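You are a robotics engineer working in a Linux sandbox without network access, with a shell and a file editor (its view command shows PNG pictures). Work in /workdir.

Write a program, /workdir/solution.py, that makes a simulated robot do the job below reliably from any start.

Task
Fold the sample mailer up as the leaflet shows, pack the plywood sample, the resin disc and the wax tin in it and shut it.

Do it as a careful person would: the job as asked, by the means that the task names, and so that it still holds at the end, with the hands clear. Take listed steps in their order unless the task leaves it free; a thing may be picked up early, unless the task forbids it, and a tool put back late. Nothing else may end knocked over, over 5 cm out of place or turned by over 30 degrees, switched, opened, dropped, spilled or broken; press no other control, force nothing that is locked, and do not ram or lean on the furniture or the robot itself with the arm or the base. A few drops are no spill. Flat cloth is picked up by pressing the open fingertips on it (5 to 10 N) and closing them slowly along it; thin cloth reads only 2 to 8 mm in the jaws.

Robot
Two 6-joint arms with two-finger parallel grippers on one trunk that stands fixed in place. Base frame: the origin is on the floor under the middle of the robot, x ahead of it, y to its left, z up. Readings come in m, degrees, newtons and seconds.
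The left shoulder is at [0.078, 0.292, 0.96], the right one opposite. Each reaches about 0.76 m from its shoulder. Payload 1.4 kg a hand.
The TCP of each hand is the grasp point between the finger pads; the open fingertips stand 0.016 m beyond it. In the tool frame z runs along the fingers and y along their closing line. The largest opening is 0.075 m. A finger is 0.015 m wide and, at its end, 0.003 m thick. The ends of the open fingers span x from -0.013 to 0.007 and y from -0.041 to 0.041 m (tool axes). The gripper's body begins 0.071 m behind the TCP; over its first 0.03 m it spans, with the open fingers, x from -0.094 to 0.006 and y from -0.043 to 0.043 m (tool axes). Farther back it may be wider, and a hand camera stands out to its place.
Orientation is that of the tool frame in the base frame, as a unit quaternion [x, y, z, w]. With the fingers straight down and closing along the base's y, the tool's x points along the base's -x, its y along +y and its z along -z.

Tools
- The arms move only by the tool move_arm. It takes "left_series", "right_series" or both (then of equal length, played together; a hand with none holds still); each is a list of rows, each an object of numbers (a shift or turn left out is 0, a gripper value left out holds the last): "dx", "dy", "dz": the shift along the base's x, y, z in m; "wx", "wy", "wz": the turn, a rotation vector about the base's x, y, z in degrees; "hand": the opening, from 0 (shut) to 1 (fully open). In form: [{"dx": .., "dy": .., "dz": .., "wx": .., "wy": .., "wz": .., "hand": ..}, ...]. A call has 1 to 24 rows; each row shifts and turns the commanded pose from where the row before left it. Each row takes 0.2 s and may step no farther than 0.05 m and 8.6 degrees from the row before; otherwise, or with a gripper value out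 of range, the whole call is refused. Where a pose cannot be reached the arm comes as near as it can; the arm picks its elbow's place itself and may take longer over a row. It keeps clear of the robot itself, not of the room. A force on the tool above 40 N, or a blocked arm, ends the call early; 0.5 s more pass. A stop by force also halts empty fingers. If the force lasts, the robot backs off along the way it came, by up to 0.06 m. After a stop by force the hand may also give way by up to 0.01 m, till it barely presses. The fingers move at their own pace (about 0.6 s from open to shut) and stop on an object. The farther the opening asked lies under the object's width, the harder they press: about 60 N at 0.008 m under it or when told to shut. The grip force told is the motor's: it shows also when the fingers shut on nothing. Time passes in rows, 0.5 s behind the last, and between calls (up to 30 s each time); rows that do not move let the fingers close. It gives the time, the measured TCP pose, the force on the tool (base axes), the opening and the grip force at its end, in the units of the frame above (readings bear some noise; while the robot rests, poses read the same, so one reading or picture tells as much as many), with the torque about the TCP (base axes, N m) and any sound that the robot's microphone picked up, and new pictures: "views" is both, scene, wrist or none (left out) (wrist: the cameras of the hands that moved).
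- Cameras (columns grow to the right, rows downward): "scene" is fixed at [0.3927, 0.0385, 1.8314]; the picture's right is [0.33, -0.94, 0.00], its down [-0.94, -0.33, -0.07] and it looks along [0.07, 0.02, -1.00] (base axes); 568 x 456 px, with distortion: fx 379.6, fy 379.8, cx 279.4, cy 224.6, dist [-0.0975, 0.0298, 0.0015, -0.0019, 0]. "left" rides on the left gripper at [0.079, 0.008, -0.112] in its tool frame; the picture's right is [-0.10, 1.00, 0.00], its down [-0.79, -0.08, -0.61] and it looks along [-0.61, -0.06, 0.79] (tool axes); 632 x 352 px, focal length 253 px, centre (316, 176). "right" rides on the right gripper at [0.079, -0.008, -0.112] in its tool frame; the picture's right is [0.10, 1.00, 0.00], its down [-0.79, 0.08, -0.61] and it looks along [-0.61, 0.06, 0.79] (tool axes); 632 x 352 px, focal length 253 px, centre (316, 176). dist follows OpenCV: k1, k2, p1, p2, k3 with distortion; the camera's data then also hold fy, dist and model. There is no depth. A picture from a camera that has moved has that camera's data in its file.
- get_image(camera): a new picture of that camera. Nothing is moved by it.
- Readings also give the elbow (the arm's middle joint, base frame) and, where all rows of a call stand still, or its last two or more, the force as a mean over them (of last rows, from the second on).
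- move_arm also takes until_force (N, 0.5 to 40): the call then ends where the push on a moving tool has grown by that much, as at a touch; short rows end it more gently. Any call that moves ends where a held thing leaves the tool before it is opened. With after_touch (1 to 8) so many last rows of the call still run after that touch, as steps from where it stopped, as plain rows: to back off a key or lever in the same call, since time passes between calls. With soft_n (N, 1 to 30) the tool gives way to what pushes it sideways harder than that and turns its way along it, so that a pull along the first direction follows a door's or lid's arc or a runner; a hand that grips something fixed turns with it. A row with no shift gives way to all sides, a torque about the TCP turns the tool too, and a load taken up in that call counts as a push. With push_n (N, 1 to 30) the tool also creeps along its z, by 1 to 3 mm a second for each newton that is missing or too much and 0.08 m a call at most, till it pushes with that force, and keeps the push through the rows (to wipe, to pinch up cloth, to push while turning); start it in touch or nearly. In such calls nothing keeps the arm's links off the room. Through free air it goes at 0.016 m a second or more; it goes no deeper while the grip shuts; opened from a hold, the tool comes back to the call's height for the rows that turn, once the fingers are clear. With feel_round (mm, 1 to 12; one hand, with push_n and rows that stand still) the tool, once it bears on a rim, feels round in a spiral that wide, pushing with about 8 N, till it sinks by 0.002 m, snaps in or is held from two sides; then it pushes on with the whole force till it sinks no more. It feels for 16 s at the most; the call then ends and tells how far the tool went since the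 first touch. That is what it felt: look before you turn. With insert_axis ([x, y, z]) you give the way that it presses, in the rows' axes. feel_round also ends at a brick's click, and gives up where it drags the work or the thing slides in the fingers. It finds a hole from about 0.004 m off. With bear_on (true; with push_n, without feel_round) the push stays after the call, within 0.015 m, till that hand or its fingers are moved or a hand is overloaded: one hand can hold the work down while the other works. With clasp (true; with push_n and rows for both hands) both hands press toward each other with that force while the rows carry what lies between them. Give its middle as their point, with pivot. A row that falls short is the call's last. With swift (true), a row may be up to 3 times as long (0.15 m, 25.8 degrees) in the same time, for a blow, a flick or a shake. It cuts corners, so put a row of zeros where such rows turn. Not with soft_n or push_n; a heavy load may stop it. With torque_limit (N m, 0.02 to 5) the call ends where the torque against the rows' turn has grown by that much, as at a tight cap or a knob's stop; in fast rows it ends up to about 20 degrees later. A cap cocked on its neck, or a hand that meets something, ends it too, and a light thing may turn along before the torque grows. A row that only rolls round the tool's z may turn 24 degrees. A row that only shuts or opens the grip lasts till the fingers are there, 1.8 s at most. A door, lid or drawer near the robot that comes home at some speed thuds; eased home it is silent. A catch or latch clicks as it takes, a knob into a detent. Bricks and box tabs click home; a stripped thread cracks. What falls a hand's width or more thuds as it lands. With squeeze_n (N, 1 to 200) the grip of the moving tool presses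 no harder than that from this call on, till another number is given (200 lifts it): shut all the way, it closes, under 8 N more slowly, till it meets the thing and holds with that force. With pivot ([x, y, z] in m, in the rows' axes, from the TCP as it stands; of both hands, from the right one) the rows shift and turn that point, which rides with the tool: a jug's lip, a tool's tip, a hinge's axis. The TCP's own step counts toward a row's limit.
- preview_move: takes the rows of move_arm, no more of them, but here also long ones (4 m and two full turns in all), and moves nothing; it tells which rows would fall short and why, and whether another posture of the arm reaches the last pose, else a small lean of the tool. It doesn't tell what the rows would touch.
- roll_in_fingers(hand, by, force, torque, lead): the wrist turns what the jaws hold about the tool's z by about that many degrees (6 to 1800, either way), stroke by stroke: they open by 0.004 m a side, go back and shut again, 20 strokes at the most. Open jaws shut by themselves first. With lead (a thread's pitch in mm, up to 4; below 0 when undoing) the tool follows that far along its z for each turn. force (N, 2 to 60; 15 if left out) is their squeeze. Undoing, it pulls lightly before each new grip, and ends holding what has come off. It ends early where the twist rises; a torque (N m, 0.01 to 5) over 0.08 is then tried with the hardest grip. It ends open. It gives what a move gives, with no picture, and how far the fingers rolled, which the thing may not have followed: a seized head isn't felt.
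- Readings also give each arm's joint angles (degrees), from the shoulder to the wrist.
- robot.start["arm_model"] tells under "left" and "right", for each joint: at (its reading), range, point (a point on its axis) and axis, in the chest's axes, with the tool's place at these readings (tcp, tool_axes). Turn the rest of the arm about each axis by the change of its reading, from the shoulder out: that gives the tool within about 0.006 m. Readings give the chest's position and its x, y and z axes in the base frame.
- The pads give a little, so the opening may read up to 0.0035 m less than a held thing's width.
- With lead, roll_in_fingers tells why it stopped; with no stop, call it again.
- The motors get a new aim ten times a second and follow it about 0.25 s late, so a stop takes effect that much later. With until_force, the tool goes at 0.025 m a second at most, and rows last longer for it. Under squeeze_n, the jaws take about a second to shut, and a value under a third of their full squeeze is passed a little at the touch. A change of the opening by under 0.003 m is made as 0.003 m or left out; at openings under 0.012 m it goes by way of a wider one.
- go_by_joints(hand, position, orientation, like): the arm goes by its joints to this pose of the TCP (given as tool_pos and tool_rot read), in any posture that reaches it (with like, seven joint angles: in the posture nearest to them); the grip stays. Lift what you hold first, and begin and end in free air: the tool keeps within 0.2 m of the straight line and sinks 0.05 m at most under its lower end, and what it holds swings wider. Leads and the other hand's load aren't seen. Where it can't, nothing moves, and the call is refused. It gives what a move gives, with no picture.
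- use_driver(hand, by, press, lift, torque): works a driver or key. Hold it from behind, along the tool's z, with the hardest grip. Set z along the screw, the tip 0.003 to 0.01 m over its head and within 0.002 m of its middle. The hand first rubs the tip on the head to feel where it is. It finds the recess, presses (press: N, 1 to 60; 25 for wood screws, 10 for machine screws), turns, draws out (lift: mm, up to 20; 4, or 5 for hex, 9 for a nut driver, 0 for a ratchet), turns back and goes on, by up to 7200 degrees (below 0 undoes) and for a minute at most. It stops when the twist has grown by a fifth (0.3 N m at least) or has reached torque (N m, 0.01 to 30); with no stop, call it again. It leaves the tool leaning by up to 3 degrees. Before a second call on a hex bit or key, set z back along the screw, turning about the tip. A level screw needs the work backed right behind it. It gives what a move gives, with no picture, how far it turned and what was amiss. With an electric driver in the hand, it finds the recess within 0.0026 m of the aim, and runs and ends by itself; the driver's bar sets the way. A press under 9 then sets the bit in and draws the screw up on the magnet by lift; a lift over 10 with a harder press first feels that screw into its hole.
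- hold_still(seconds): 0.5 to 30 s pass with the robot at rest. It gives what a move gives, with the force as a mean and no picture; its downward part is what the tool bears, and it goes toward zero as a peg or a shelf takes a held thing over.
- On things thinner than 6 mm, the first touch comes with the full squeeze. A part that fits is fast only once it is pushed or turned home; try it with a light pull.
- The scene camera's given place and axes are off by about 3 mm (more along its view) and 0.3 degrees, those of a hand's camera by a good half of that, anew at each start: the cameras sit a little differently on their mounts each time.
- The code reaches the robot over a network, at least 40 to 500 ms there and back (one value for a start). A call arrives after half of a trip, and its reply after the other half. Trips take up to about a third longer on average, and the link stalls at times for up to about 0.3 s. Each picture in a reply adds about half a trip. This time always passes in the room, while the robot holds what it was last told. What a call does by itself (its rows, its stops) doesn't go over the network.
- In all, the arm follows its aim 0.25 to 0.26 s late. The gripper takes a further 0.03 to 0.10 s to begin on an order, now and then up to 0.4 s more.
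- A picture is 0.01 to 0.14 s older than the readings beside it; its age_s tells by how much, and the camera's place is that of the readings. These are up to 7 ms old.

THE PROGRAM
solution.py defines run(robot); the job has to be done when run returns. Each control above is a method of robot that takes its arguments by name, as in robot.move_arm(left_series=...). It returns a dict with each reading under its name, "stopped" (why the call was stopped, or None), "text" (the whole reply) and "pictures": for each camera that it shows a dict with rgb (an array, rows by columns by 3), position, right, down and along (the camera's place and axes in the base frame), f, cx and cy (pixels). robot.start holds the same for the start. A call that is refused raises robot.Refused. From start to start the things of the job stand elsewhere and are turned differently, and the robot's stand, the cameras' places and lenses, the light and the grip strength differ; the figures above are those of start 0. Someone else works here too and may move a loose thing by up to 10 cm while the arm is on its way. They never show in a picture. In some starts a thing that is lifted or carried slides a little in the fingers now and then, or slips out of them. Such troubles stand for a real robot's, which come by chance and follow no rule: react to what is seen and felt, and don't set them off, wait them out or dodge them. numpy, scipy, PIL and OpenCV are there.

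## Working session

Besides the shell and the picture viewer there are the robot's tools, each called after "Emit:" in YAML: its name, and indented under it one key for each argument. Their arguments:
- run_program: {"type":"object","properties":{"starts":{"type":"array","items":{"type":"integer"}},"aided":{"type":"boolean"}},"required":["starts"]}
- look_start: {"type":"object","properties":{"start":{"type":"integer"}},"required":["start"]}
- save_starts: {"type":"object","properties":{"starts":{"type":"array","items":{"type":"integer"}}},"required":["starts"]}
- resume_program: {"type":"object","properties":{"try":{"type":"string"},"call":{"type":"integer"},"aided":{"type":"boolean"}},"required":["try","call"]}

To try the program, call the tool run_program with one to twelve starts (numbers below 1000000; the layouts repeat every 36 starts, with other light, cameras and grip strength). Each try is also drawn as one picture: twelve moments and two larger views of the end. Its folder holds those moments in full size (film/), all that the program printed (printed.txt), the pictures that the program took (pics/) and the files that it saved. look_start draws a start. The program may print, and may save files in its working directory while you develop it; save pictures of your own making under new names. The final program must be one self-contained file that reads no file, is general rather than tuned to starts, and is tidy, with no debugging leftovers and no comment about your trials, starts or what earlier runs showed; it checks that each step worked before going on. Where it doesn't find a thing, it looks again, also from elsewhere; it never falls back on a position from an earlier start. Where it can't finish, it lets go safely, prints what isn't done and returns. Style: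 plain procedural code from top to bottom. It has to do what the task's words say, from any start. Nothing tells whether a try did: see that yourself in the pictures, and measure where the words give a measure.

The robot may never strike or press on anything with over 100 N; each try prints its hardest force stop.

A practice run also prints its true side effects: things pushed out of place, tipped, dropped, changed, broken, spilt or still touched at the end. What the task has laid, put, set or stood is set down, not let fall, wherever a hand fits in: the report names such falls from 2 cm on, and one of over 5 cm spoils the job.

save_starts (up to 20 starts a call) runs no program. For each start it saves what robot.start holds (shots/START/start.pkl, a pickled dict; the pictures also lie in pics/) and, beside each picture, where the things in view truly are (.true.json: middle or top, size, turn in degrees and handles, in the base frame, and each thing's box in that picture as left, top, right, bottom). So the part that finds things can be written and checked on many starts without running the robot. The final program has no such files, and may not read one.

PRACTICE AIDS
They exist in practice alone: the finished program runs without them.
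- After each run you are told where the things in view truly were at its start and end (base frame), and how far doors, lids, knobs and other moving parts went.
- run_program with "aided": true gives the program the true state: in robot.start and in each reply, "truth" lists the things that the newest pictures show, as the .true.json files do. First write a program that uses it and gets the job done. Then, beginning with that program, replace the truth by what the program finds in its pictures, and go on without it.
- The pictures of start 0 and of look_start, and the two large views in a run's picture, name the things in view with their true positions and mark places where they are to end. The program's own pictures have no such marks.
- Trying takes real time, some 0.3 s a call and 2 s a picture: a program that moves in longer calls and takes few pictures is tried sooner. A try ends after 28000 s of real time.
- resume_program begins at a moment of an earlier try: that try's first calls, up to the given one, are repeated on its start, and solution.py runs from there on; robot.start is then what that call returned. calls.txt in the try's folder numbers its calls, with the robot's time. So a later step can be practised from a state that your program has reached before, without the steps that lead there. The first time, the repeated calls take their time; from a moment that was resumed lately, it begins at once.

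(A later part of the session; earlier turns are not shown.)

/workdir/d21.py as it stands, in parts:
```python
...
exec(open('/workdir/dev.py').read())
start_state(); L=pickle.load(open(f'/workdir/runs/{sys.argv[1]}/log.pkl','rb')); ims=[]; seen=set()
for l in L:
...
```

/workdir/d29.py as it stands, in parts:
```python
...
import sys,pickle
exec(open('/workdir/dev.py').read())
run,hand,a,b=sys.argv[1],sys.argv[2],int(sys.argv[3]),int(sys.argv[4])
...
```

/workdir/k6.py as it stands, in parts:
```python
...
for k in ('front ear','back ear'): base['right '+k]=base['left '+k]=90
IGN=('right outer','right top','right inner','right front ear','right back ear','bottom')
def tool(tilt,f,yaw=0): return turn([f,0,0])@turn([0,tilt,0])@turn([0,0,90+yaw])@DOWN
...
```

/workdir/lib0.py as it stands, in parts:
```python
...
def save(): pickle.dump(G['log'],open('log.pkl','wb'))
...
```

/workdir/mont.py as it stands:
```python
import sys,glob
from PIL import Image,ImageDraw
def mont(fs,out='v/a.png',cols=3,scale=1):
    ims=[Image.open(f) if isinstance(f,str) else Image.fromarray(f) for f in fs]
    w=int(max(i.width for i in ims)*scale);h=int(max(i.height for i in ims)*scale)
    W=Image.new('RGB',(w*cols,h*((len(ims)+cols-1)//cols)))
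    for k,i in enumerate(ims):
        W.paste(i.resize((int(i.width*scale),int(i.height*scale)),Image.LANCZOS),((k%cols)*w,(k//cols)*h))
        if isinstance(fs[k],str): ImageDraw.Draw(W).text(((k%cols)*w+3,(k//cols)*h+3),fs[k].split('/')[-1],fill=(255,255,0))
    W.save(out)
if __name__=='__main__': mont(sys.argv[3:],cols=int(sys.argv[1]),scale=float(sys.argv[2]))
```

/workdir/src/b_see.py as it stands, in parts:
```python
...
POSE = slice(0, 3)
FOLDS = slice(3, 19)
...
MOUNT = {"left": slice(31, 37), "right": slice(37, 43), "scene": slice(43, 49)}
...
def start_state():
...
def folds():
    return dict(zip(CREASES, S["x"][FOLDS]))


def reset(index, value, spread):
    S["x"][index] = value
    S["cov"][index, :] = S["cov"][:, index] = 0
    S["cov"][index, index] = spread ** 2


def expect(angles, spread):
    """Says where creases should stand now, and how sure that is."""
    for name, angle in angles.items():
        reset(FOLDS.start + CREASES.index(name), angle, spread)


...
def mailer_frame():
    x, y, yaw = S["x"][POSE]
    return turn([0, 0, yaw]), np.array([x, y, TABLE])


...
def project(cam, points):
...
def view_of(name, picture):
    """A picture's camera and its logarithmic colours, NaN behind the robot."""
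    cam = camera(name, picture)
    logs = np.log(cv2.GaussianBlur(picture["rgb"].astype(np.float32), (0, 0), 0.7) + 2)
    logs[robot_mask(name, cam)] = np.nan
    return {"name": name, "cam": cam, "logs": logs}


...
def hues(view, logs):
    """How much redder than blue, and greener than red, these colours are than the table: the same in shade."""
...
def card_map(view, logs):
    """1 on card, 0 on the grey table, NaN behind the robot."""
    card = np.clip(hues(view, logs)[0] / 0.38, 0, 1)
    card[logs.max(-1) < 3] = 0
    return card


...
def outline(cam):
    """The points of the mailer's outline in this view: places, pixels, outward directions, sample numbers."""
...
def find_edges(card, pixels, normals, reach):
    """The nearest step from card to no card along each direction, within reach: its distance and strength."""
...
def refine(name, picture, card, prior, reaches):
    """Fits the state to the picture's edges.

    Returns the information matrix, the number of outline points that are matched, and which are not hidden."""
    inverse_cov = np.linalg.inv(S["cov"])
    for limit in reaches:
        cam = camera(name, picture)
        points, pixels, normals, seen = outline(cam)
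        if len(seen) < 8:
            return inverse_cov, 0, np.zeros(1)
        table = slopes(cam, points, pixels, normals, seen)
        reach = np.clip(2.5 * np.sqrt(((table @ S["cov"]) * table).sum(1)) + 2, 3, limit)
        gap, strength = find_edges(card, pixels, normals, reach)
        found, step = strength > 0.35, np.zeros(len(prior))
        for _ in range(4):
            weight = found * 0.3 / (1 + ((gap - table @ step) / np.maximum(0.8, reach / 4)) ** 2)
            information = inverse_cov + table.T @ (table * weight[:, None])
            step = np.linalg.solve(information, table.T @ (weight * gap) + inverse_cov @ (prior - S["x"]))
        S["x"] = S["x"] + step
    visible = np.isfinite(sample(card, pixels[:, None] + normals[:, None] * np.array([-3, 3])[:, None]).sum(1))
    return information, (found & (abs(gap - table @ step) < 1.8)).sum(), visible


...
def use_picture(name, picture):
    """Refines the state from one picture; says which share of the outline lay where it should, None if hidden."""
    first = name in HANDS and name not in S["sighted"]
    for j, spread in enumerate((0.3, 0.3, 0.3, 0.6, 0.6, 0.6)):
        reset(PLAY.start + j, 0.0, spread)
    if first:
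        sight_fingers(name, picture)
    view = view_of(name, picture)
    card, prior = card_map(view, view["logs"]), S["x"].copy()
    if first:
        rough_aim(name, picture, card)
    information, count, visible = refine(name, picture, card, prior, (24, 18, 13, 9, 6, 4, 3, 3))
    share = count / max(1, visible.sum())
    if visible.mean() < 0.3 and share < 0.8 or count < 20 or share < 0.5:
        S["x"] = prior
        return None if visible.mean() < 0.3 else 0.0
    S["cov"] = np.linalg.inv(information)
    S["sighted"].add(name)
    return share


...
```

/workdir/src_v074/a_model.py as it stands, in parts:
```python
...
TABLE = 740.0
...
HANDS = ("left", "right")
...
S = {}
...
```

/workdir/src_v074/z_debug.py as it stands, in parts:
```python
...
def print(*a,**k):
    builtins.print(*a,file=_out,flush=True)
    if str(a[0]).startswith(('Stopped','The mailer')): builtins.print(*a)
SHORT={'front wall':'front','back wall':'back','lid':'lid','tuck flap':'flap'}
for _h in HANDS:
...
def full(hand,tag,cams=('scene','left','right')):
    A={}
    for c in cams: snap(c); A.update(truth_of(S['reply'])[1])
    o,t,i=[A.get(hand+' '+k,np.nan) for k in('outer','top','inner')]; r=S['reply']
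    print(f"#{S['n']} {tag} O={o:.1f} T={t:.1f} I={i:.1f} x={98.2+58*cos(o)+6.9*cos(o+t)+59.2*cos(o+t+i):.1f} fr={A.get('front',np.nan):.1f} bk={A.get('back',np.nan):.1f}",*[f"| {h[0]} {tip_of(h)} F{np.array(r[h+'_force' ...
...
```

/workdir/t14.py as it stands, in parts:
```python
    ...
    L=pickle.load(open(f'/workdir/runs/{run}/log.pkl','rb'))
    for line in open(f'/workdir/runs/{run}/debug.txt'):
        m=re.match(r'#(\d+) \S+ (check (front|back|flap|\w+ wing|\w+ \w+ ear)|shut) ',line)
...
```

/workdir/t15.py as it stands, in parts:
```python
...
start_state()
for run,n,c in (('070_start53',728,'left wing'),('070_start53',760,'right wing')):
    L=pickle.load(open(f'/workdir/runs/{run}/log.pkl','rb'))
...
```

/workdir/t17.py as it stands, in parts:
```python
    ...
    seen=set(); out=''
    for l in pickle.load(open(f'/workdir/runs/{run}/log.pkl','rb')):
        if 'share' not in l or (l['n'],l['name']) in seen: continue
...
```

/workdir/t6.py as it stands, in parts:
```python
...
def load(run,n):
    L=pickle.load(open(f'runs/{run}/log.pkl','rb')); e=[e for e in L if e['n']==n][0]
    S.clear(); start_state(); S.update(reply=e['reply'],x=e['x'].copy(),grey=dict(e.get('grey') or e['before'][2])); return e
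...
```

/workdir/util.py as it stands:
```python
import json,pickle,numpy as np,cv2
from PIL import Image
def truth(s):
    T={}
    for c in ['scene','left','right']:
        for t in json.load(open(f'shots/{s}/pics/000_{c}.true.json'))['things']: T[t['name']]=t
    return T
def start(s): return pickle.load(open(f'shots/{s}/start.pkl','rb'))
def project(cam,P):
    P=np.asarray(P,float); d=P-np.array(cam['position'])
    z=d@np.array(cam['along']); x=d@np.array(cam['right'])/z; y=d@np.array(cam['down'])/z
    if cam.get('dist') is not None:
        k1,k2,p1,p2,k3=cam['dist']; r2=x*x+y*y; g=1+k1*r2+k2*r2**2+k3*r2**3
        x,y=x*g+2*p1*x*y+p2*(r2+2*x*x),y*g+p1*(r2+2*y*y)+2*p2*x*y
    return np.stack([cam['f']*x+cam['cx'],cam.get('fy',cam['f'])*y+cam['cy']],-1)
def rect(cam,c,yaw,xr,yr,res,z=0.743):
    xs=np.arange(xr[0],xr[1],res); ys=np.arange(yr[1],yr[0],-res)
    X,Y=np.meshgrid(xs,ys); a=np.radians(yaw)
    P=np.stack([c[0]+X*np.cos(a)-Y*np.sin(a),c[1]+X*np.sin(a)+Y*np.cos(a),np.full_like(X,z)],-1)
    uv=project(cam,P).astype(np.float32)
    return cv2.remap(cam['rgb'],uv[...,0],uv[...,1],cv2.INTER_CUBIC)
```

View /workdir/v/a.png

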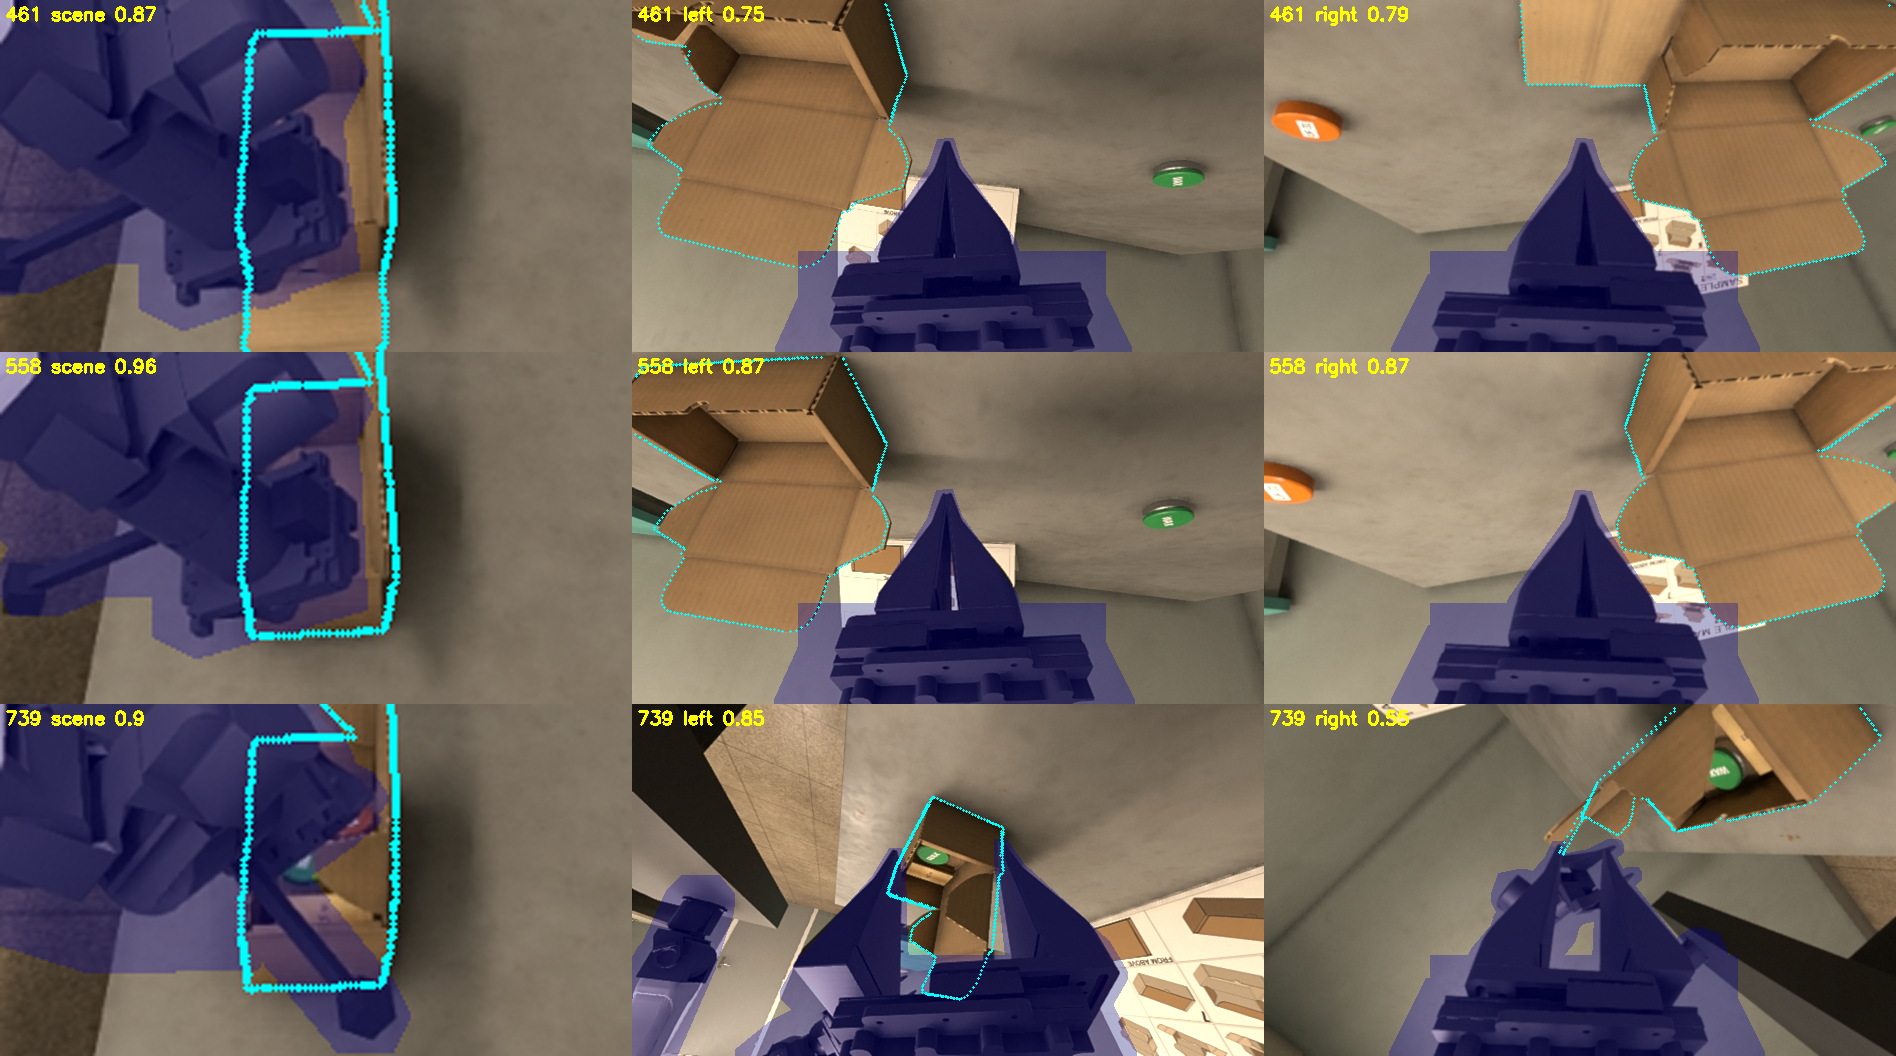

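```bash
cd /workdir && cat > s1.py <<'E'
import glob,re
for f in sorted(glob.glob('runs/07[0-3]_*/debug.txt')+glob.glob('runs/08*/debug.txt')):
    L=open(f).read().split('\n')
    for i,l in enumerate(L):
        if 'check right wing' in l:
            g=lambda s,k:(re.search(r'\b'+k+r'=(-?[\d.]+)',s) or [0,'0'])[1]
            fl=[x for x in L[i:] if 'flap gripped' in x][:1]
            M=re.search(r'M\[\s*([-\d.]+)\s+([-\d.]+)',l); E=re.search(r'\[\s*([-\d.]+)\s+([-\d.]+)',L[i+1])
            print(f[5:-10].ljust(14),'true fr/bk/lid',g(l,'front'),g(l,'back'),g(l,'lid'),' est',g(L[i+1],'front'),g(L[i+1],'back'),g(L[i+1],'lid'),g(L[i+1],'flap'),' dx',M and round(float(E[1])-float(M[1])), fl and re.search(r'R \[.*?\] F\[.*?\] o\d+',fl[0])[0], fl and (g(fl[0],'lid'),g(fl[0],'flap')))
            break
E
python3 s1.py
```

```text
070_start22    true fr/bk/lid 89.9 90.0 0  est 89 89 0 0  dx -6 R [ 59.5  44.1 174.1] F[-0.3  0.  -0.1] o2 ('2.0', '-2.6')
070_start23    true fr/bk/lid 89.4 90.1 0.3  est 89 89 3 0  dx -11 R [ 58.9  43.8 175.4] F[ 3.  -0.2  3. ] o2 ('1.8', '-0.7')
070_start25    true fr/bk/lid 90.0 90.4 0.5  est 89 89 3 0  dx -1 R [ 58.8  40.3 179.6] F[ 0.7 -0.2  1.8] o2 ('2.2', '-1.8')
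070_start26    true fr/bk/lid 89.7 89.5 0  est 89 89 0 0  dx -16 R [ 56.1  48.  175. ] F[-3.3 -0.8  0.5] o2 ('0.3', '-1.0')
070_start28    true fr/bk/lid 89.7 89.6 1.7  est 89 88 4 0  dx 2 R [ 55.1  38.5 169.6] F[0.5 0.7 0.4] o2 ('4.5', '-3.1')
070_start29    true fr/bk/lid 90.0 90.3 3.0  est 88 89 5 0  dx 1 R [ 61.4  35.1 173.1] F[-2.3 -0.1  0.6] o2 ('5.6', '-3.5')
070_start31    true fr/bk/lid 89.5 89.4 1.4  est 89 88 4 0  dx 3 R [ 57.5  40.6 176.1] F[-1.3  0.   0. ] o2 ('4.3', '-1.9')
070_start32    true fr/bk/lid 89.7 89.5 1.1  est 89 89 2 0  dx 10 R [ 57.1  43.8 174.1] F[-3.6 -0.3  0.4] o2 ('2.5', '-2.4')
070_start42    true fr/bk/lid 89.9 89.7 0  est 89 89 0 0  dx -9 R [ 58.3  45.5 175.2] F[-3.1  1.  -1.2] o2 ('0.8', '-1.4')
070_start53    true fr/bk/lid 89.7 89.7 0.4  est 89 89 3 0  dx -1 [] []
070_start63    true fr/bk/lid 89.2 89.9 3.1  est 88 89 4 0  dx -16 R [ 56.5  38.3 174. ] F[ 1.8 -0.3  1.6] o2 ('5.2', '-2.3')
072_start107   true fr/bk/lid 89.8 89.4 2.1  est 89 87 5 0  dx 11 R [ 58.9  37.2 175.4] F[ 2.6  0.2 -0.5] o2 ('4.6', '-1.3')
072_start34    true fr/bk/lid 89.9 89.9 2.4  est 89 89 4 0  dx -5 R [ 58.2  39.4 173.2] F[-0.1 -0.2  0.9] o2 ('5.0', '-3.2')
072_start36    true fr/bk/lid 89.8 90.3 3.2  est 90 89 4 0  dx 4 R [ 59.2  37.7 176. ] F[-0.6  0.1  1. ] o2 ('4.1', '-2.9')
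072_start47    true fr/bk/lid 89.5 90.1 2.4  est 88 89 4 0  dx 2 R [ 58.7  36.4 174. ] F[-0.8  0.   0.3] o2 ('4.2', '-2.4')
072_start48    true fr/bk/lid 90.0 89.5 1.9  est 89 88 4 0  dx -5 R [ 56.   37.7 174.6] F[-2.4  0.1  0.6] o2 ('5.6', '-4.7')
072_start52    true fr/bk/lid 90.0 90.1 0  est 89 89 0 0  dx -8 R [ 57.7  43.6 171.5] F[1.1 0.8 1.5] o2 ('2.8', '-3.3')
072_start54    true fr/bk/lid 89.5 89.7 2.0  est 88 89 3 0  dx -9 R [ 60.8  42.4 176.1] F[-2.5 -0.5  0.7] o2 ('2.5', '-3.0')
072_start56    true fr/bk/lid 89.6 89.9 2.0  est 89 89 3 0  dx 4 R [ 59.9  41.1 173.9] F[-2.5 -1.5 -0.4] o2 ('3.6', '-2.2')
072_start57    true fr/bk/lid 90.0 89.8 2.8  est 88 89 4 0  dx -2 R [ 57.1  37.7 174.4] F[0.5 0.1 1.7] o2 ('4.9', '-3.4')
072_start89    true fr/bk/lid 90.1 89.6 3.0  est 89 87 9 0  dx 0 R [ 55.2  32.4 174.3] F[0.7 1.7 0.4] o2 ('7.5', '-3.2')
073_start125   true fr/bk/lid 90.1 89.8 0.3  est 89 88 3 0  dx -2 R [ 61.   43.  174.8] F[0.8 0.3 0. ] o2 ('2.6', '-1.6')
073_start143   true fr/bk/lid 89.8 90.3 2.6  est 89 87 8 0  dx 10 R [ 59.   32.5 172.7] F[-1.9 -0.1  1.6] o2 ('6.8', '-2.3')
073_start69    true fr/bk/lid 89.7 89.9 2.2  est 89 89 4 0  dx 7 R [ 57.1  39.9 172.4] F[-2.3  0.3  0.6] o2 ('4.1', '-2.8')
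073_start76    true fr/bk/lid 89.8 90.1 0  est 88 89 3 0  dx 6 R [ 59.2  43.3 173.1] F[-0.5  0.   1.6] o2 ('2.1', '-1.8')
073_start81    true fr/bk/lid 90.0 90.2 2.5  est 89 88 6 0  dx 0 R [ 58.4  34.2 172.6] F[-1.3 -0.4  0.6] o2 ('5.8', '-3.1')
073_start82    true fr/bk/lid 89.9 89.5 1.8  est 89 89 3 0  dx 9 R [ 58.4  43.4 175.6] F[-1.1 -0.1 -0.1] o2 ('2.7', '-1.6')
073_start84    true fr/bk/lid 89.7 90.1 3.5  est 89 88 6 0  dx -6 R [ 57.4  34.5 172.7] F[0.9 1.1 1.5] o2 ('6.6', '-2.9')
073_start88    true fr/bk/lid 89.9 89.4 2.1  est 89 89 3 0  dx -8 R [ 58.5  43.8 177.6] F[-0.1 -0.2  0.5] o2 ('3.8', '-2.2')
073_start90    true fr/bk/lid 89.7 89.8 2.8  est 89 89 4 0  dx -8 R [ 59.3  39.1 176. ] F[4.  1.  1.5] o2 ('5.0', '-2.7')
073_start91    true fr/bk/lid 89.9 89.7 1.6  est 89 88 4 0  dx -7 R [ 57.4  37.4 174.4] F[-2.4  0.   0.2] o2 ('5.0', '-3.3')
073_start93    true fr/bk/lid 89.8 89.8 2.4  est 88 89 3 0  dx -1 R [ 57.8  40.5 174.8] F[-1.3  0.7 -0.5] o2 ('3.7', '-2.7')
073_start99    true fr/bk/lid 89.3 89.8 2.4  est 87 89 4 0  dx -15 R [ 61.1  42.  172.6] F[ 0.2 -1.   1. ] o2 ('2.9', '-1.3')
081_start1010  true fr/bk/lid 90.1 90.1 2.7  est 89 88 8 0  dx -5 R [ 61.1  34.4 179.3] F[ 1.  -3.7  2.9] o2 ('8.8', '-1.5')
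081_start2000  true fr/bk/lid 89.6 89.7 2.2  est 89 88 7 0  dx 5 R [ 56.5  31.7 175.3] F[-1.3 -0.3  1. ] o2 ('7.1', '-3.1')
081_start2001  true fr/bk/lid 89.7 90.0 0.5  est 89 89 3 0  dx -3 R [ 59.2  42.5 172.9] F[0.9 0.9 1.1] o2 ('2.8', '-2.6')
081_start2069  true fr/bk/lid 89.7 90.2 2.2  est 89 88 7 0  dx 0 R [ 58.3  31.  174.3] F[-1.6 -0.5  0.8] o2 ('6.1', '-2.2')
081_start2096  true fr/bk/lid 90.2 90.0 0.4  est 87 88 4 0  dx 1 R [ 58.2  38.9 173.1] F[ 4.   1.  -0.1] o2 ('4.5', '-3.0')
082_start1010  true fr/bk/lid 90.0 90.2 0.4  est 89 88 5 0  dx -4 R [ 54.6  37.4 175.9] F[-2.5  0.2 -0.5] o2 ('4.2', '-2.7')
082_start107   true fr/bk/lid 89.7 89.8 2.2  est 89 88 5 0  dx 10 R [ 54.5  37.2 175.6] F[ 0.3 -0.7  1.5] o2 ('4.6', '-2.1')
082_start2012  true fr/bk/lid 89.9 89.2 -1.0  est 89 86 7 0  dx 9 R [ 57.4  35.2 173.4] F[-1.3 -1.1  0.2] o2 ('4.9', '-0.6')
082_start2013  true fr/bk/lid 89.8 89.7 1.7  est 89 87 8 0  dx 7 R [ 66.4  53.  186.7] F[  0.3 -13.3  12.8] o0 ('2.1', '-1.0')
082_start2014  true fr/bk/lid 89.9 90.0 3.2  est 89 89 5 0  dx -5 R [ 58.   37.  172.7] F[0.7 0.8 1.6] o2 ('5.7', '-3.4')
082_start2031  true fr/bk/lid 89.7 89.8 2.7  est 89 86 11 0  dx 2 R [ 67.9  51.6 186. ] F[  2.2 -14.1  13.5] o0 ('1.8', '-0.7')
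082_start2084  true fr/bk/lid 88.6 89.4 -0.3  est 89 82 11 0  dx 9 R [ 57.   21.6 171.6] F[ 0.5 -0.4  0.8] o0 ('-1.4', '0.6')
082_start2086  true fr/bk/lid 89.2 90.4 2.8  est 88 89 5 0  dx -6 R [ 56.2  34.2 173.4] F[-1.7 -0.2 -0.7] o2 ('5.5', '-3.4')
082_start2093  true fr/bk/lid 89.8 90.1 2.9  est 88 89 4 0  dx -11 R [ 57.3  37.3 174.6] F[-2.6  0.1  0.5] o2 ('4.3', '-2.1')
082_start2098  true fr/bk/lid 89.8 90.0 3.3  est 89 87 8 0  dx 8 R [ 59.2  29.1 174.9] F[-0.5  1.   1.5] o2 ('8.3', '-2.7')
082_start71    true fr/bk/lid 89.5 89.5 1.5  est 90 88 2 0  dx 7 R [ 57.5  44.5 174.5] F[-2.2 -0.1  0.1] o2 ('2.3', '-1.2')
```

```bash
cd /workdir && cat dev.py; python3 - <<'E'
import pickle
L=pickle.load(open('/workdir/runs/082_start2084/log.pkl','rb'))
print(len(L), L[100].keys(), L[100]['reply'].keys())
print([ (t['name'],t.get('now')) for t in L[100]['reply'].get('truth',[])])
E
ls runs/082_start2084/pics | head -20; ls runs/082_start2084/pics | wc -l; du -sh runs; df -h /workdir | tail -1
```

```text
import glob,pickle,sys,os,time
from PIL import Image
exec(''.join(open(f).read() for f in sorted(glob.glob('/workdir/src/[a-y]_*.py'))))
np.set_printoptions(precision=1,suppress=True,linewidth=220)
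from mont import mont
import util
from fit0 import true_pose
def overlay(name,pic,k=1):
    cam=camera(name,pic); im=pic['rgb'].copy(); m=robot_mask(name,cam); im[m]=im[m]*0.7+np.array([0,0,50])
    im=cv2.resize(im,None,fx=k,fy=k,interpolation=cv2.INTER_CUBIC)
    for u in outline(cam)[1]: cv2.circle(im,tuple(np.round((u+.5)*k-.5).astype(int)),1,(0,255,255),-1)
    return im
204 dict_keys(['n', 'name', 'picture', 'reply', 'before', 'x', 'share']) dict_keys(['stopped', 'text', 'time', 'left_tool_pos', 'left_tool_rot', 'left_force', 'left_moment', 'left_opening', 'left_grip_force', 'left_joint angles', 'left_elbow', 'right_tool_pos', 'right_tool_rot', 'right_force', 'right_moment', 'right_opening', 'right_grip_force', 'right_joint angles', 'right_elbow', "right joints allow a turn about the tool's z of", 'chest position', 'chest axes', 'truth'])
[('sample mailer', None), ('plywood sample', None), ('sample mailer inside', None), ('resin disc', None), ('wax tin', None), ('sample mailer left inner wall', 85.2), ('sample mailer left outer wall', 89.5), ('sample mailer left front ear', 89.4), ('sample mailer left back ear', 89.3), ('sample mailer left wall top', 94.1), ('sample mailer front wall', 88.4), ('sample mailer back wall', 87.0), ('sample mailer left lid wing', 14.4), ('sample mailer lid', -3.0), ('sample mailer right lid wing', -1.3), ('sample mailer right inner wall', -0.0)]
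000_left.json
000_left.png
000_right.json
000_right.png
000_scene.json
000_scene.png
002_scene.json
002_scene.png
003_left.json
003_left.png
004_right.json
004_right.png
005_scene.json
005_scene.png
006_left.json
006_left.png
007_right.json
007_right.png
009_left.json
009_left.png
374
17G	runs
/dev/vda        252G   19G   63G  23% /
```

```bash
cd /workdir && cat > rp.py <<'E'
# rp.py PATCHFILE RUN... : replays the logged looks with the sources in src/ (plus a patch); errors against the truth
import sys,pickle,re,itertools
exec(open('/workdir/dev.py').read())
cv2.setNumThreads(1)
SHORT={'front wall':'front','back wall':'back','lid':'lid','tuck flap':'flap'}
for _h in HANDS:
    SHORT.update({_h+' '+a:_h+' '+b for a,b in (('front ear','front ear'),('back ear','back ear'),('lid wing','wing'),('outer wall','outer'),('wall top','top'),('inner wall','inner'))})
def note(*a): pass
if sys.argv[1]!='-': exec(open(sys.argv[1]).read())
def replay(run):
    L=[l for l in pickle.load(open(f'/workdir/runs/{run}/log.pkl','rb')) if 'before' in l]
    txt=open(f'/workdir/runs/{run}/debug.txt').read()
    edge=float(re.search(r'edge ([\d.]+)',txt)[1]); marks=[int(m) for m in re.findall(r'checkpoint (\d+)',txt)]
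    groups=[list(g) for _,g in itertools.groupby(L,key=lambda l:l['n'])]
    start_state(); S['edge']=edge; S['x'],S['cov']=groups[0][0]['before'][0].copy(),groups[0][0]['before'][1].copy()
    prev=S['x'].copy(); out=[]
    for gi,g in enumerate(groups):
        x0,c0,grey=g[0]['before']; S['grey']=dict(g[-1]['before'][2]); S['reply']=g[0]['reply']
        cond=1/np.diag(np.linalg.inv(c0))
        for j in range(19):
            fresh=np.count_nonzero(c0[j])==1
            if j<3:
                if fresh: reset(j,x0[j],np.sqrt(c0[j,j]))
                else:
                    if cond[j]>0.2: S['cov'][j,j]+=cond[j]
                    if abs(x0[j]-S['x'][j])>12 or abs(x0[j]-prev[j])>3: S['x'][j]=x0[j]; S['cov'][j,j]+=4
            elif fresh: reset(j,S['x'][j] if abs(x0[j]-prev[j])<1e-9 else x0[j],np.sqrt(c0[j,j]))
            elif abs(x0[j]-S['x'][j])>14: reset(j,x0[j],4)
        pics={}
        for l in g: pics.setdefault(l['name'],l['picture'])
        shares={n:use_picture(n,p) for n,p in pics.items()}
        prev=g[len(pics)-1]['x']
        T={SHORT[t['name'][14:]]:t['now'] for t in S['reply'].get('truth',[]) if t['name'][14:] in SHORT}
        sd=np.sqrt(np.diag(S['cov']))[FOLDS]
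        out.append(dict(n=g[0]['n'],stage=sum(m<g[0]['n'] for m in marks),shares=shares,pose=S['x'][POSE].copy(),
                        err={k:a-T[k] for (k,a),s in zip(folds().items(),sd) if k in T and s<3 and (abs(T[k])>3 or k in('lid','flap') and T.get('back',0)>20 or abs(a)>3)}))
    return out
for run in sys.argv[2:]:
    out=replay(run); pickle.dump(out,open(f"/tmp/rp_{os.path.basename(sys.argv[1])}_{run}.pkl",'wb'))
    def stat(keys,st=None):
        e=np.array([o['err'][k] for o in out for k in keys if k in o['err'] and (st is None or o['stage'] in st)]); e=e[abs(e)<20]
        return f"{np.median(e):+5.1f}/{np.percentile(abs(e),85):4.1f}" if len(e) else '    -     '
    sh=lambda ns:np.mean([v for o in out for n,v in o['shares'].items() if n in ns and v is not None])
    print(run.ljust(14),*[f"{lab} {stat(k,st)}" for lab,k,st in (('fr',['front'],None),('bk',['back'],None),('bk7',['back'],(6,7)),('lid7',['lid'],(6,7)),('W',['left wing','right wing'],None),('O',['left outer','right outer'],None))],f"sh {sh(['scene']):.2f} {sh(HANDS):.2f}",flush=True)
E
echo "" > p0.py
time (python3 rp.py p0.py 082_start2084 082_start2031 082_start2013 082_start2098 & python3 rp.py p0.py 082_start2012 082_start107 082_start71 082_start2014; wait)
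```

```text
082_start2012  fr  -0.0/ 2.0 bk  -2.2/ 2.7 bk7  -2.5/ 3.0 lid7  +4.1/ 6.1 W  +1.3/ 1.7 O  -0.5/ 0.6 sh 1.05 0.92
082_start2084  fr  -0.1/ 1.4 bk  -5.4/ 7.4 bk7  -7.4/ 7.9 lid7 +10.7/12.1 W  +1.7/ 8.6 O  +0.4/ 0.6 sh 0.94 0.85
082_start107   fr  -0.0/ 1.4 bk  -0.4/ 1.3 bk7  -1.3/ 1.5 lid7  +1.9/ 2.3 W  +0.7/ 1.3 O  -0.1/ 0.7 sh 0.98 0.90
082_start2031  fr  -0.3/ 1.0 bk  -2.0/ 2.7 bk7  -2.6/ 3.4 lid7  +4.2/ 6.1 W  +0.8/ 2.0 O  -0.6/ 0.8 sh 1.05 0.92
082_start71    fr  +0.4/ 0.6 bk  -0.6/ 1.2 bk7  -1.0/ 1.2 lid7  +0.9/ 1.0 W  +0.5/ 1.8 O  -0.8/ 1.0 sh 0.95 0.87
082_start2013  fr  -0.7/ 1.8 bk  -1.4/ 2.1 bk7  -2.4/ 2.6 lid7  +4.6/ 5.8 W  +1.2/ 1.6 O  -0.7/ 0.9 sh 1.05 0.92
082_start2014  fr  -0.9/ 1.3 bk  -0.7/ 1.0 bk7  -0.6/ 0.8 lid7  +1.4/ 2.0 W  +0.6/ 0.9 O  -1.2/ 1.4 sh 0.99 0.93
082_start2098  fr  -0.5/ 1.2 bk  -1.5/ 2.3 bk7  -1.6/ 1.9 lid7  +2.8/ 4.5 W  +0.8/ 1.6 O  -0.3/ 0.4 sh 1.04 0.92
real	1m39.417s
user	3m14.671s
sys	0m1.010s
```

```bash
cd /workdir && cat > p1.py <<'E'
import inspect
_src=open('/workdir/src/b_see.py').read()
def _fn(name):
    return re.search(r'^def '+name+r'\(.*?(?=^\S)',_src,re.S|re.M)[0]
R2=float(os.environ.get('R2',3))
exec(_fn('refine').replace("        found, step = strength","        gap = gap + find_edges(S['tint'], pixels + gap[:, None] * normals, normals, np.full(len(gap), R2))[0]\n        found, step = strength"))
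exec(_fn('use_picture').replace("    if first:\n        rough_aim","    S['tint'] = np.exp(view['logs'][..., 0]) * (1 - np.exp(-hues(view, view['logs'])[0])) / 255\n    if first:\n        rough_aim"))
E
time (python3 rp.py p1.py 082_start2084 082_start2031 082_start2013 082_start2098 & python3 rp.py p1.py 082_start2012 082_start107 082_start71 082_start2014; wait)
```

```text
082_start2012  fr  -0.4/ 1.3 bk  -0.8/ 1.4 bk7  -1.4/ 1.6 lid7  +1.3/ 2.5 W  +0.4/ 1.0 O  -0.3/ 0.3 sh 1.08 0.94
082_start2084  fr  +0.0/ 1.2 bk  -3.1/ 4.8 bk7  -4.8/ 5.3 lid7  +7.0/ 8.1 W  +0.5/ 8.6 O  +0.5/ 0.6 sh 0.93 0.89
082_start107   fr  +0.5/ 1.4 bk  +0.4/ 1.0 bk7  -0.9/ 1.0 lid7  +1.5/ 1.7 W  +0.2/ 0.9 O  +0.2/ 0.5 sh 0.99 0.92
082_start2031  fr  -0.2/ 1.0 bk  -0.8/ 1.5 bk7  -1.5/ 2.2 lid7  +2.2/ 3.8 W  +0.3/ 1.8 O  -0.4/ 0.6 sh 1.06 0.95
082_start71    fr  +0.2/ 1.2 bk  +0.1/ 1.3 bk7  -1.2/ 1.5 lid7  +1.1/ 2.0 W  +0.2/ 2.1 O  -0.3/ 0.6 sh 0.95 0.89
082_start2013  fr  -1.0/ 1.8 bk  -0.2/ 1.3 bk7  -1.6/ 1.7 lid7  +2.8/ 4.1 W  +0.4/ 1.2 O  -0.4/ 0.5 sh 1.05 0.95
082_start2014  fr  -1.0/ 1.5 bk  +0.2/ 0.6 bk7  -0.3/ 0.5 lid7  +0.4/ 1.1 W  +0.2/ 0.7 O  -0.7/ 0.8 sh 0.98 0.95
082_start2098  fr  -0.4/ 1.7 bk  -0.1/ 1.4 bk7  -1.1/ 1.4 lid7  +2.4/ 3.4 W  +0.4/ 1.2 O  +0.1/ 0.3 sh 1.05 0.94
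real	1m51.012s
user	3m37.692s
sys	0m0.779s
```

```bash
cd /workdir && cat > d30.py <<'E'
import sys,pickle
exec(open('/workdir/dev.py').read())
start_state(); L=pickle.load(open(f'/workdir/runs/{sys.argv[1]}/log.pkl','rb')); ims=[]; seen=set()
for l in L:
    if l['n'] in map(int,sys.argv[2:]) and 'share' in l and l['name']=='scene' and l['n'] not in seen:
        seen.add(l['n']); S.update(x=l['x'],reply=l['reply'],grey=l['before'][2],edge=170); v=view_of('scene',l['picture']); cam=v['cam']
        c=project(cam,mailer_frame()[1]+[20,0,80]).astype(int); sl=(slice(c[1]-70,c[1]+70),slice(c[0]-35,c[0]+35)); k=5
        tint=np.exp(v['logs'][...,0])*(1-np.exp(-hues(v,v['logs'])[0]))
        for im in (l['picture']['rgb'],np.uint8(np.nan_to_num(card_map(v,v['logs']))*255)[...,None].repeat(3,2),np.uint8(np.clip(np.nan_to_num(tint)*3,0,255))[...,None].repeat(3,2)):
            im=cv2.resize(np.ascontiguousarray(im[sl]),None,fx=k,fy=k,interpolation=cv2.INTER_NEAREST)
            for u in outline(cam)[1][::2]: cv2.circle(im,tuple(np.round((u-[sl[1].start,sl[0].start]+.5)*k-.5).astype(int)),1,(0,255,255),-1)
            ims.append(im)
Image.fromarray(np.hstack(ims)).save('/workdir/v/a.png')
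E
python3 d30.py 082_start2084 558
```

```text
(no output)
```

View /workdir/v/a.png

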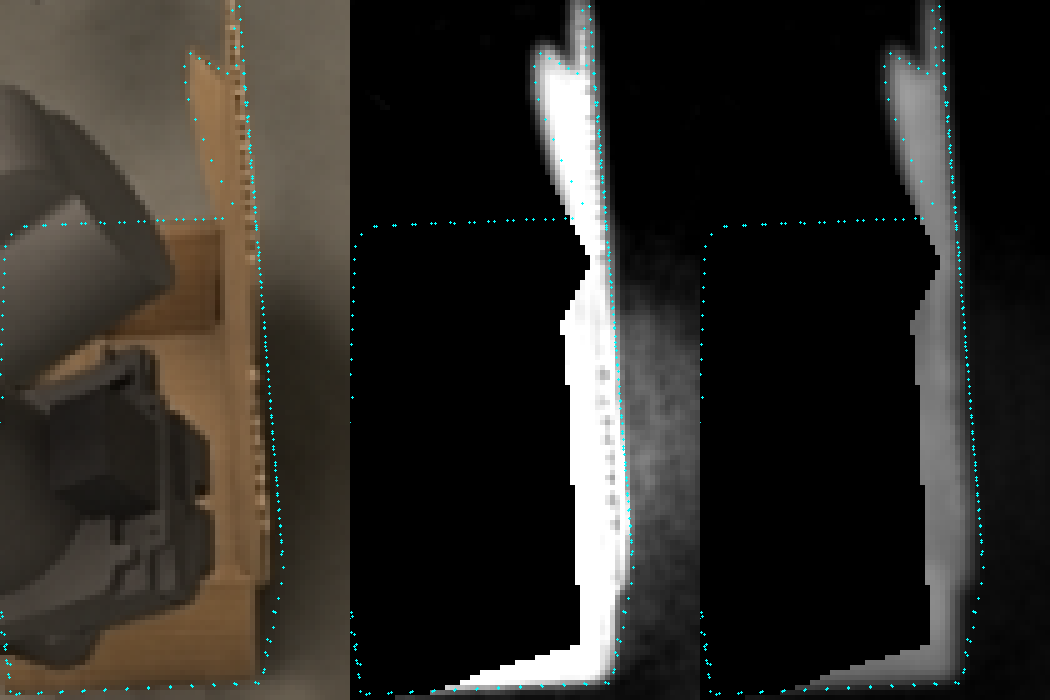

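```bash
cd /workdir && sed -e "s/gap = gap + find_edges(S\['tint'\], pixels + gap\[:, None\] \* normals/gap = gap - 1 + find_edges(S['tint'], pixels + (gap[:, None] - 1) * normals/; s/'R2',3/'R2',4/" p1.py > p2.py && cat p2.py | tail -3 && time (python3 rp.py p2.py 082_start2084 082_start2031 082_start2013 082_start2098 & python3 rp.py p2.py 082_start2012 082_start107 082_start71 082_start2014; wait)
```

```text
R2=float(os.environ.get('R2',4))
exec(_fn('refine').replace("        found, step = strength","        gap = gap - 1 + find_edges(S['tint'], pixels + (gap[:, None] - 1) * normals, normals, np.full(len(gap), R2))[0]\n        found, step = strength"))
exec(_fn('use_picture').replace("    if first:\n        rough_aim","    S['tint'] = np.exp(view['logs'][..., 0]) * (1 - np.exp(-hues(view, view['logs'])[0])) / 255\n    if first:\n        rough_aim"))
082_start2012  fr  +0.1/ 1.3 bk  -0.5/ 1.0 bk7  -1.1/ 1.3 lid7  +0.9/ 2.0 W  +0.2/ 0.8 O  -0.1/ 0.3 sh 1.06 0.94
082_start2084  fr  +0.0/ 1.2 bk  -2.9/ 4.5 bk7  -4.5/ 5.0 lid7  +6.8/ 7.6 W  +0.2/ 8.5 O  +0.4/ 0.6 sh 0.93 0.89
082_start107   fr  +0.4/ 1.3 bk  +0.4/ 1.0 bk7  -0.8/ 1.0 lid7  +1.3/ 1.5 W  +0.2/ 1.0 O  +0.2/ 0.6 sh 0.99 0.92
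082_start2031  fr  -0.4/ 0.9 bk  -0.7/ 1.4 bk7  -1.4/ 2.1 lid7  +2.1/ 3.7 W  +0.3/ 1.7 O  -0.4/ 0.6 sh 1.07 0.95
082_start71    fr  +0.3/ 1.2 bk  +0.1/ 1.3 bk7  -1.2/ 1.5 lid7  +1.3/ 2.1 W  +0.2/ 2.1 O  -0.3/ 0.6 sh 0.94 0.89
082_start2013  fr  -1.0/ 1.8 bk  -0.2/ 1.3 bk7  -1.6/ 1.7 lid7  +2.8/ 4.0 W  +0.4/ 1.1 O  -0.4/ 0.5 sh 1.05 0.95
082_start2014  fr  -1.0/ 1.5 bk  +0.3/ 0.6 bk7  -0.2/ 0.4 lid7  +0.4/ 1.1 W  +0.2/ 0.7 O  -0.7/ 0.8 sh 0.98 0.95
082_start2098  fr  -0.3/ 1.7 bk  +0.1/ 1.4 bk7  -1.0/ 1.3 lid7  +2.2/ 3.2 W  +0.2/ 1.0 O  +0.1/ 0.3 sh 1.05 0.94
real	1m44.642s
user	3m25.709s
sys	0m0.749s
```

```bash
cd /workdir && python3 - <<'E'
import pickle,numpy as np,re
np.set_printoptions(precision=1,suppress=True)
out=pickle.load(open('/tmp/rp_p2.py_082_start2084.pkl','rb'))
M={m[0]:m[2] for m in pickle.load(open('runs/082_start2084/moves.pkl','rb'))}
for o in out:
    if o['n']<760 and o['stage']>0:
        r=M[max(k for k in M if k<=o['n'])]; t=[t for t in r.get('truth',[]) if t['name']=='sample mailer']
        d=o['pose']-[t[0]['centre'][0]*1000,t[0]['centre'][1]*1000,t[0]['yaw']] if t else None
        print(o['n'],o['stage'],d,' '.join(f"{k[0]}{v or 0:.2f}" for k,v in o['shares'].items()),' '.join(f"{k[:1]+k.split()[-1][:2]}={v:+.0f}" for k,v in o['err'].items() if k in('front','back','lid','left wing','right wing')))
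E
```

```text
85 1 [ 8.9  0.7 -0.5] s0.99 l1.00 r0.98 
87 1 [ 9.   1.4 -0.1] r0.95 
98 1 [ 9.6  1.4 -0.3] l0.99 
113 1 [10.8  1.7 -0.5] l0.93 lwi=-2
128 1 [10.   0.7 -0.5] l0.92 lwi=-1
131 1 [ 7.5  1.6 -0.2] r1.00 lwi=-0
137 1 [ 8.7  0.1 -0.5] l0.93 lwi=-0
148 1 [ 8.   0.9 -0.2] s1.00 r0.99 l0.98 ffr=-1 lwi=-0
151 1 [8.2 1.9 0.2] r1.00 ffr=-1
156 1 [ 8.   1.7 -0.3] l0.97 ffr=-1
167 1 [ 8.5  0.6 -0.7] s0.97 r0.94 l0.97 ffr=-1 bba=+0 lli=-1 lwi=+1
171 2 [ 8.7 -0.5 -0.6] s0.97 l0.98 r0.92 lwi=+1
173 2 [ 8.6  0.5 -0.4] r0.87 ffr=+0 bba=+0 lli=-1
184 2 [ 8.8 -1.4 -0.6] l1.02 ffr=+0 bba=+0 lli=-1
202 2 [ 8.4 -1.4  0.3] s0.99 l1.00 r0.99 ffr=+1 bba=+1 lli=-1
206 2 [ 8.7 -1.1  0.4] s1.00 l0.95 r0.93 lwi=+1
208 2 [ 9.5 -1.4  0.7] r0.96 
233 2 [ 9.8 -0.5 -0.2] s0.90 r0.84 ffr=+4 bba=-1 lli=+2 lwi=+7
240 2 [8.5 0.5 0.2] s0.93 l0.90 lwi=-0
244 3 [9.4 0.5 0.1] s0.99 l0.92 r0.84 lwi=+0
247 3 [9.7 0.  0. ] r0.83 ffr=+3 bba=-1 lli=+2 lwi=+0
265 3 [8.9 0.4 0.1] s0.97 l0.73 ffr=-0 bba=-1 lli=+2 lwi=+0
279 3 [ 8.3  0.1 -0. ] s0.97 l0.77 ffr=+1 bba=-1 lli=+2
285 4 [ 9.4 -1.8 -0.1] s1.00 l0.90 r0.86 ffr=+1 lwi=+0
288 4 [ 9.1 -2.6 -0. ] l0.84 ffr=+1 bba=-1 lli=+1 lwi=+0
308 4 [ 8.8 -1.1  0.2] s1.03 r0.79 ffr=+1 bba=-1
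322 4 [8.4 0.  0.3] s1.01 r0.82 ffr=+1 bba=-1 lwi=+0
328 5 [9.1 0.3 0.1] s0.98 l0.93 r0.86 lwi=+0
331 5 [ 9.6  0.4 -0. ] r0.86 ffr=+1 bba=-1 lli=+1 lwi=+0
339 5 [ 9.4 -1.2  0.2] l0.96 s1.02 ffr=+1 bba=-1 lli=+1 lwi=+0
341 5 [ 9.8 -1.6  0.1] l0.97 ffr=+1 bba=-0 lli=+1
355 5 [10.2 -0.6  0.1] l0.99 ffr=+1 bba=-0 lli=+1
369 5 [10.5 -0.9 -0.6] l0.96 ffr=+1 bba=-0 lli=+1
377 5 [ 9.2 -0.6 -0.3] l0.99 s1.02 ffr=+1 bba=-0 lli=+1 lwi=+0
387 5 [ 9.4 -0.4 -0.4] l1.00 s1.04 ffr=+1 bba=-0 lli=+1
407 5 [ 9.7 -0.9 -0.2] l1.04 s1.00 ffr=-1 bba=-2 lli=+3 lwi=+0
427 5 [ 9.  -0.7  0.4] l1.00 s1.00 ffr=-1 bba=-2 lli=+3 lwi=+0
461 5 [13.6 -0.1 -1.2] s0.89 l0.76 r0.78 lli=+8 lwi=+10
465 5 [12.1 -0.5 -0.4] s0.85 l0.81 r0.77 lwi=+9
468 5 [10.6 -1.3  0. ] l0.81 ffr=-0 bba=-4 lli=+8 lwi=+8
477 5 [9.7 0.  0.6] r0.80 s0.00 ffr=-0 bba=-3 lli=+9 lwi=+8
479 5 [9.8 0.7 0.5] r0.95 ffr=-0 bba=-3 lwi=+8
492 5 [ 9.5 -0.7  0.5] r0.96 ffr=-0 bba=-3 lli=+8 lwi=+8
505 5 [ 9.5 -0.   0.3] r0.96 ffr=-0 bba=-3 lwi=+8
513 5 [14.   1.2 -0.3] r0.86 s0.66 ffr=-0 bba=-3 lli=+8 lwi=+8
523 5 [15.1  1.6 -0.7] r1.01 s0.76 ffr=-0 bba=-3 lli=+8 lwi=+8
558 5 [13.5 -0.3 -0.6] s0.93 l0.82 r0.84 lwi=+9
567 6 [12.7 -0.9 -0.2] r1.00 ffr=-1 lwi=+9
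582 6 [10.9 -1.5  0.2] r0.98 ffr=-1 lli=+8 lwi=+9
596 6 [11.9 -1.5  0. ] r0.99 ffr=-1 bba=-4 lwi=+9
611 6 [10.  -1.7  0. ] r0.98 ffr=-0 bba=-4 lli=+8 lwi=+9
623 6 [10.3 -0.5 -0.1] l1.01 ffr=-0 bba=-4 lli=+8 lwi=+9
645 6 [ 8.  -3.2 -0.3] l0.93 ffr=-1 bba=-5 lli=+8 lwi=+9
652 7 [11.2 -0.7 -0.5] s0.95 l0.95 r1.00 lwi=+7
660 7 [11.1 -0.1 -0.8] l0.99 ffr=-1 bba=-5 lli=+8 lwi=+6
676 7 [10.8  0.3 -0.9] s1.01 l0.84 ffr=-1 bba=-5 lli=+8
683 7 [10.   0.1 -0.4] s0.99 l0.88 r0.93 ffr=-1 lli=+7
692 7 [ 8.7  0.8 -0. ] r0.94 ffr=-1 bba=-5 lli=+7
708 7 [ 9.3 -0.3 -0.3] s1.20 r0.84 ffr=+0 bba=-5 lli=+6
715 7 [ 9.1 -0.6 -0.6] s0.96 l0.83 r0.82 lli=+6
739 7 [ 8.8 -0.9 -1.4] s0.94 l0.85 r0.57 
743 7 [ 8.6 -0.2 -0.3] s0.92 l0.82 r0.80 
```

```bash
cd /workdir && cat > d31.py <<'E'
import sys,pickle
exec(open('/workdir/dev.py').read())
start_state(); L=pickle.load(open(f'/workdir/runs/082_start2084/log.pkl','rb')); ims=[]; seen=set()
for l in L:
    if l['n'] in (427,461) and 'share' in l and l['name']=='scene' and l['n'] not in seen:
      seen.add(l['n'])
      for mode in (0,1,2):
        S.update(x=(l['x'] if mode==1 else l['before'][0]).copy(),reply=l['reply'],grey=l['before'][2],edge=170)
        if mode==2:
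            if l['n']==461: S['x'][POSE]=[398+8.7,0,-87.3]; expect({'back':87.3,'lid':-1.4,'left wing':14.3,'right wing':-1.3,'flap':0},1)
            else: expect({'back':81.1,'lid':1.4,'left wing':14.8,'right wing':-1.4,'flap':0},1)
        print(l['n'],mode,S['x'][POSE],{k:round(v,1) for k,v in folds().items() if k in('back','lid','flap','left wing','right wing')},S['x'][MOUNT['scene']])
        v=view_of('scene',l['picture']); cam=v['cam']
        c=project(cam,np.array([420,0,TABLE+100])).astype(int); sl=(slice(c[1]-90,c[1]+90),slice(c[0]-30,c[0]+30)); k=5
        im=cv2.resize(np.ascontiguousarray(l['picture']['rgb'][sl]),None,fx=k,fy=k,interpolation=cv2.INTER_NEAREST)
        for u in outline(cam)[1][::2]: cv2.circle(im,tuple(np.round((u-[sl[1].start,sl[0].start]+.5)*k-.5).astype(int)),1,(0,255,255),-1)
        ims.append(im)
Image.fromarray(np.hstack(ims)).save('/workdir/v/a.png')
E
python3 d31.py
```

```text
427 0 [403.4  -1.3 -87.3] {'back': np.float64(79.3), 'lid': np.float64(3.2), 'flap': np.float64(-0.4), 'left wing': np.float64(16.3), 'right wing': np.float64(-0.0)} [-0.2  0.2  0.2  3.5 -5.5  6.7]
427 1 [404.3  -0.8 -86.6] {'back': np.float64(76.7), 'lid': np.float64(7.9), 'flap': np.float64(-0.4), 'left wing': np.float64(16.4), 'right wing': np.float64(-0.0)} [-0.2  0.2  0.2  3.5 -5.4  6.7]
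427 2 [403.4  -1.3 -87.3] {'back': np.float64(81.1), 'lid': np.float64(1.4), 'flap': np.float64(0.0), 'left wing': np.float64(14.8), 'right wing': np.float64(-1.4)} [-0.2  0.2  0.2  3.5 -5.5  6.7]
461 0 [404.3  -0.8 -86.6] {'back': np.float64(87.5), 'lid': np.float64(7.9), 'flap': np.float64(-0.4), 'left wing': np.float64(16.4), 'right wing': np.float64(-0.0)} [-0.2  0.2  0.2  3.5 -5.4  6.7]
461 1 [411.5   1.5 -88.5] {'back': np.float64(82.3), 'lid': np.float64(9.9), 'flap': np.float64(-0.4), 'left wing': np.float64(27.0), 'right wing': np.float64(1.1)} [-0.2  0.2  0.2  3.4 -5.2  6.8]
461 2 [406.7   0.  -87.3] {'back': np.float64(87.3), 'lid': np.float64(-1.4), 'flap': np.float64(0.0), 'left wing': np.float64(14.3), 'right wing': np.float64(-1.3)} [-0.2  0.2  0.2  3.5 -5.4  6.7]
```

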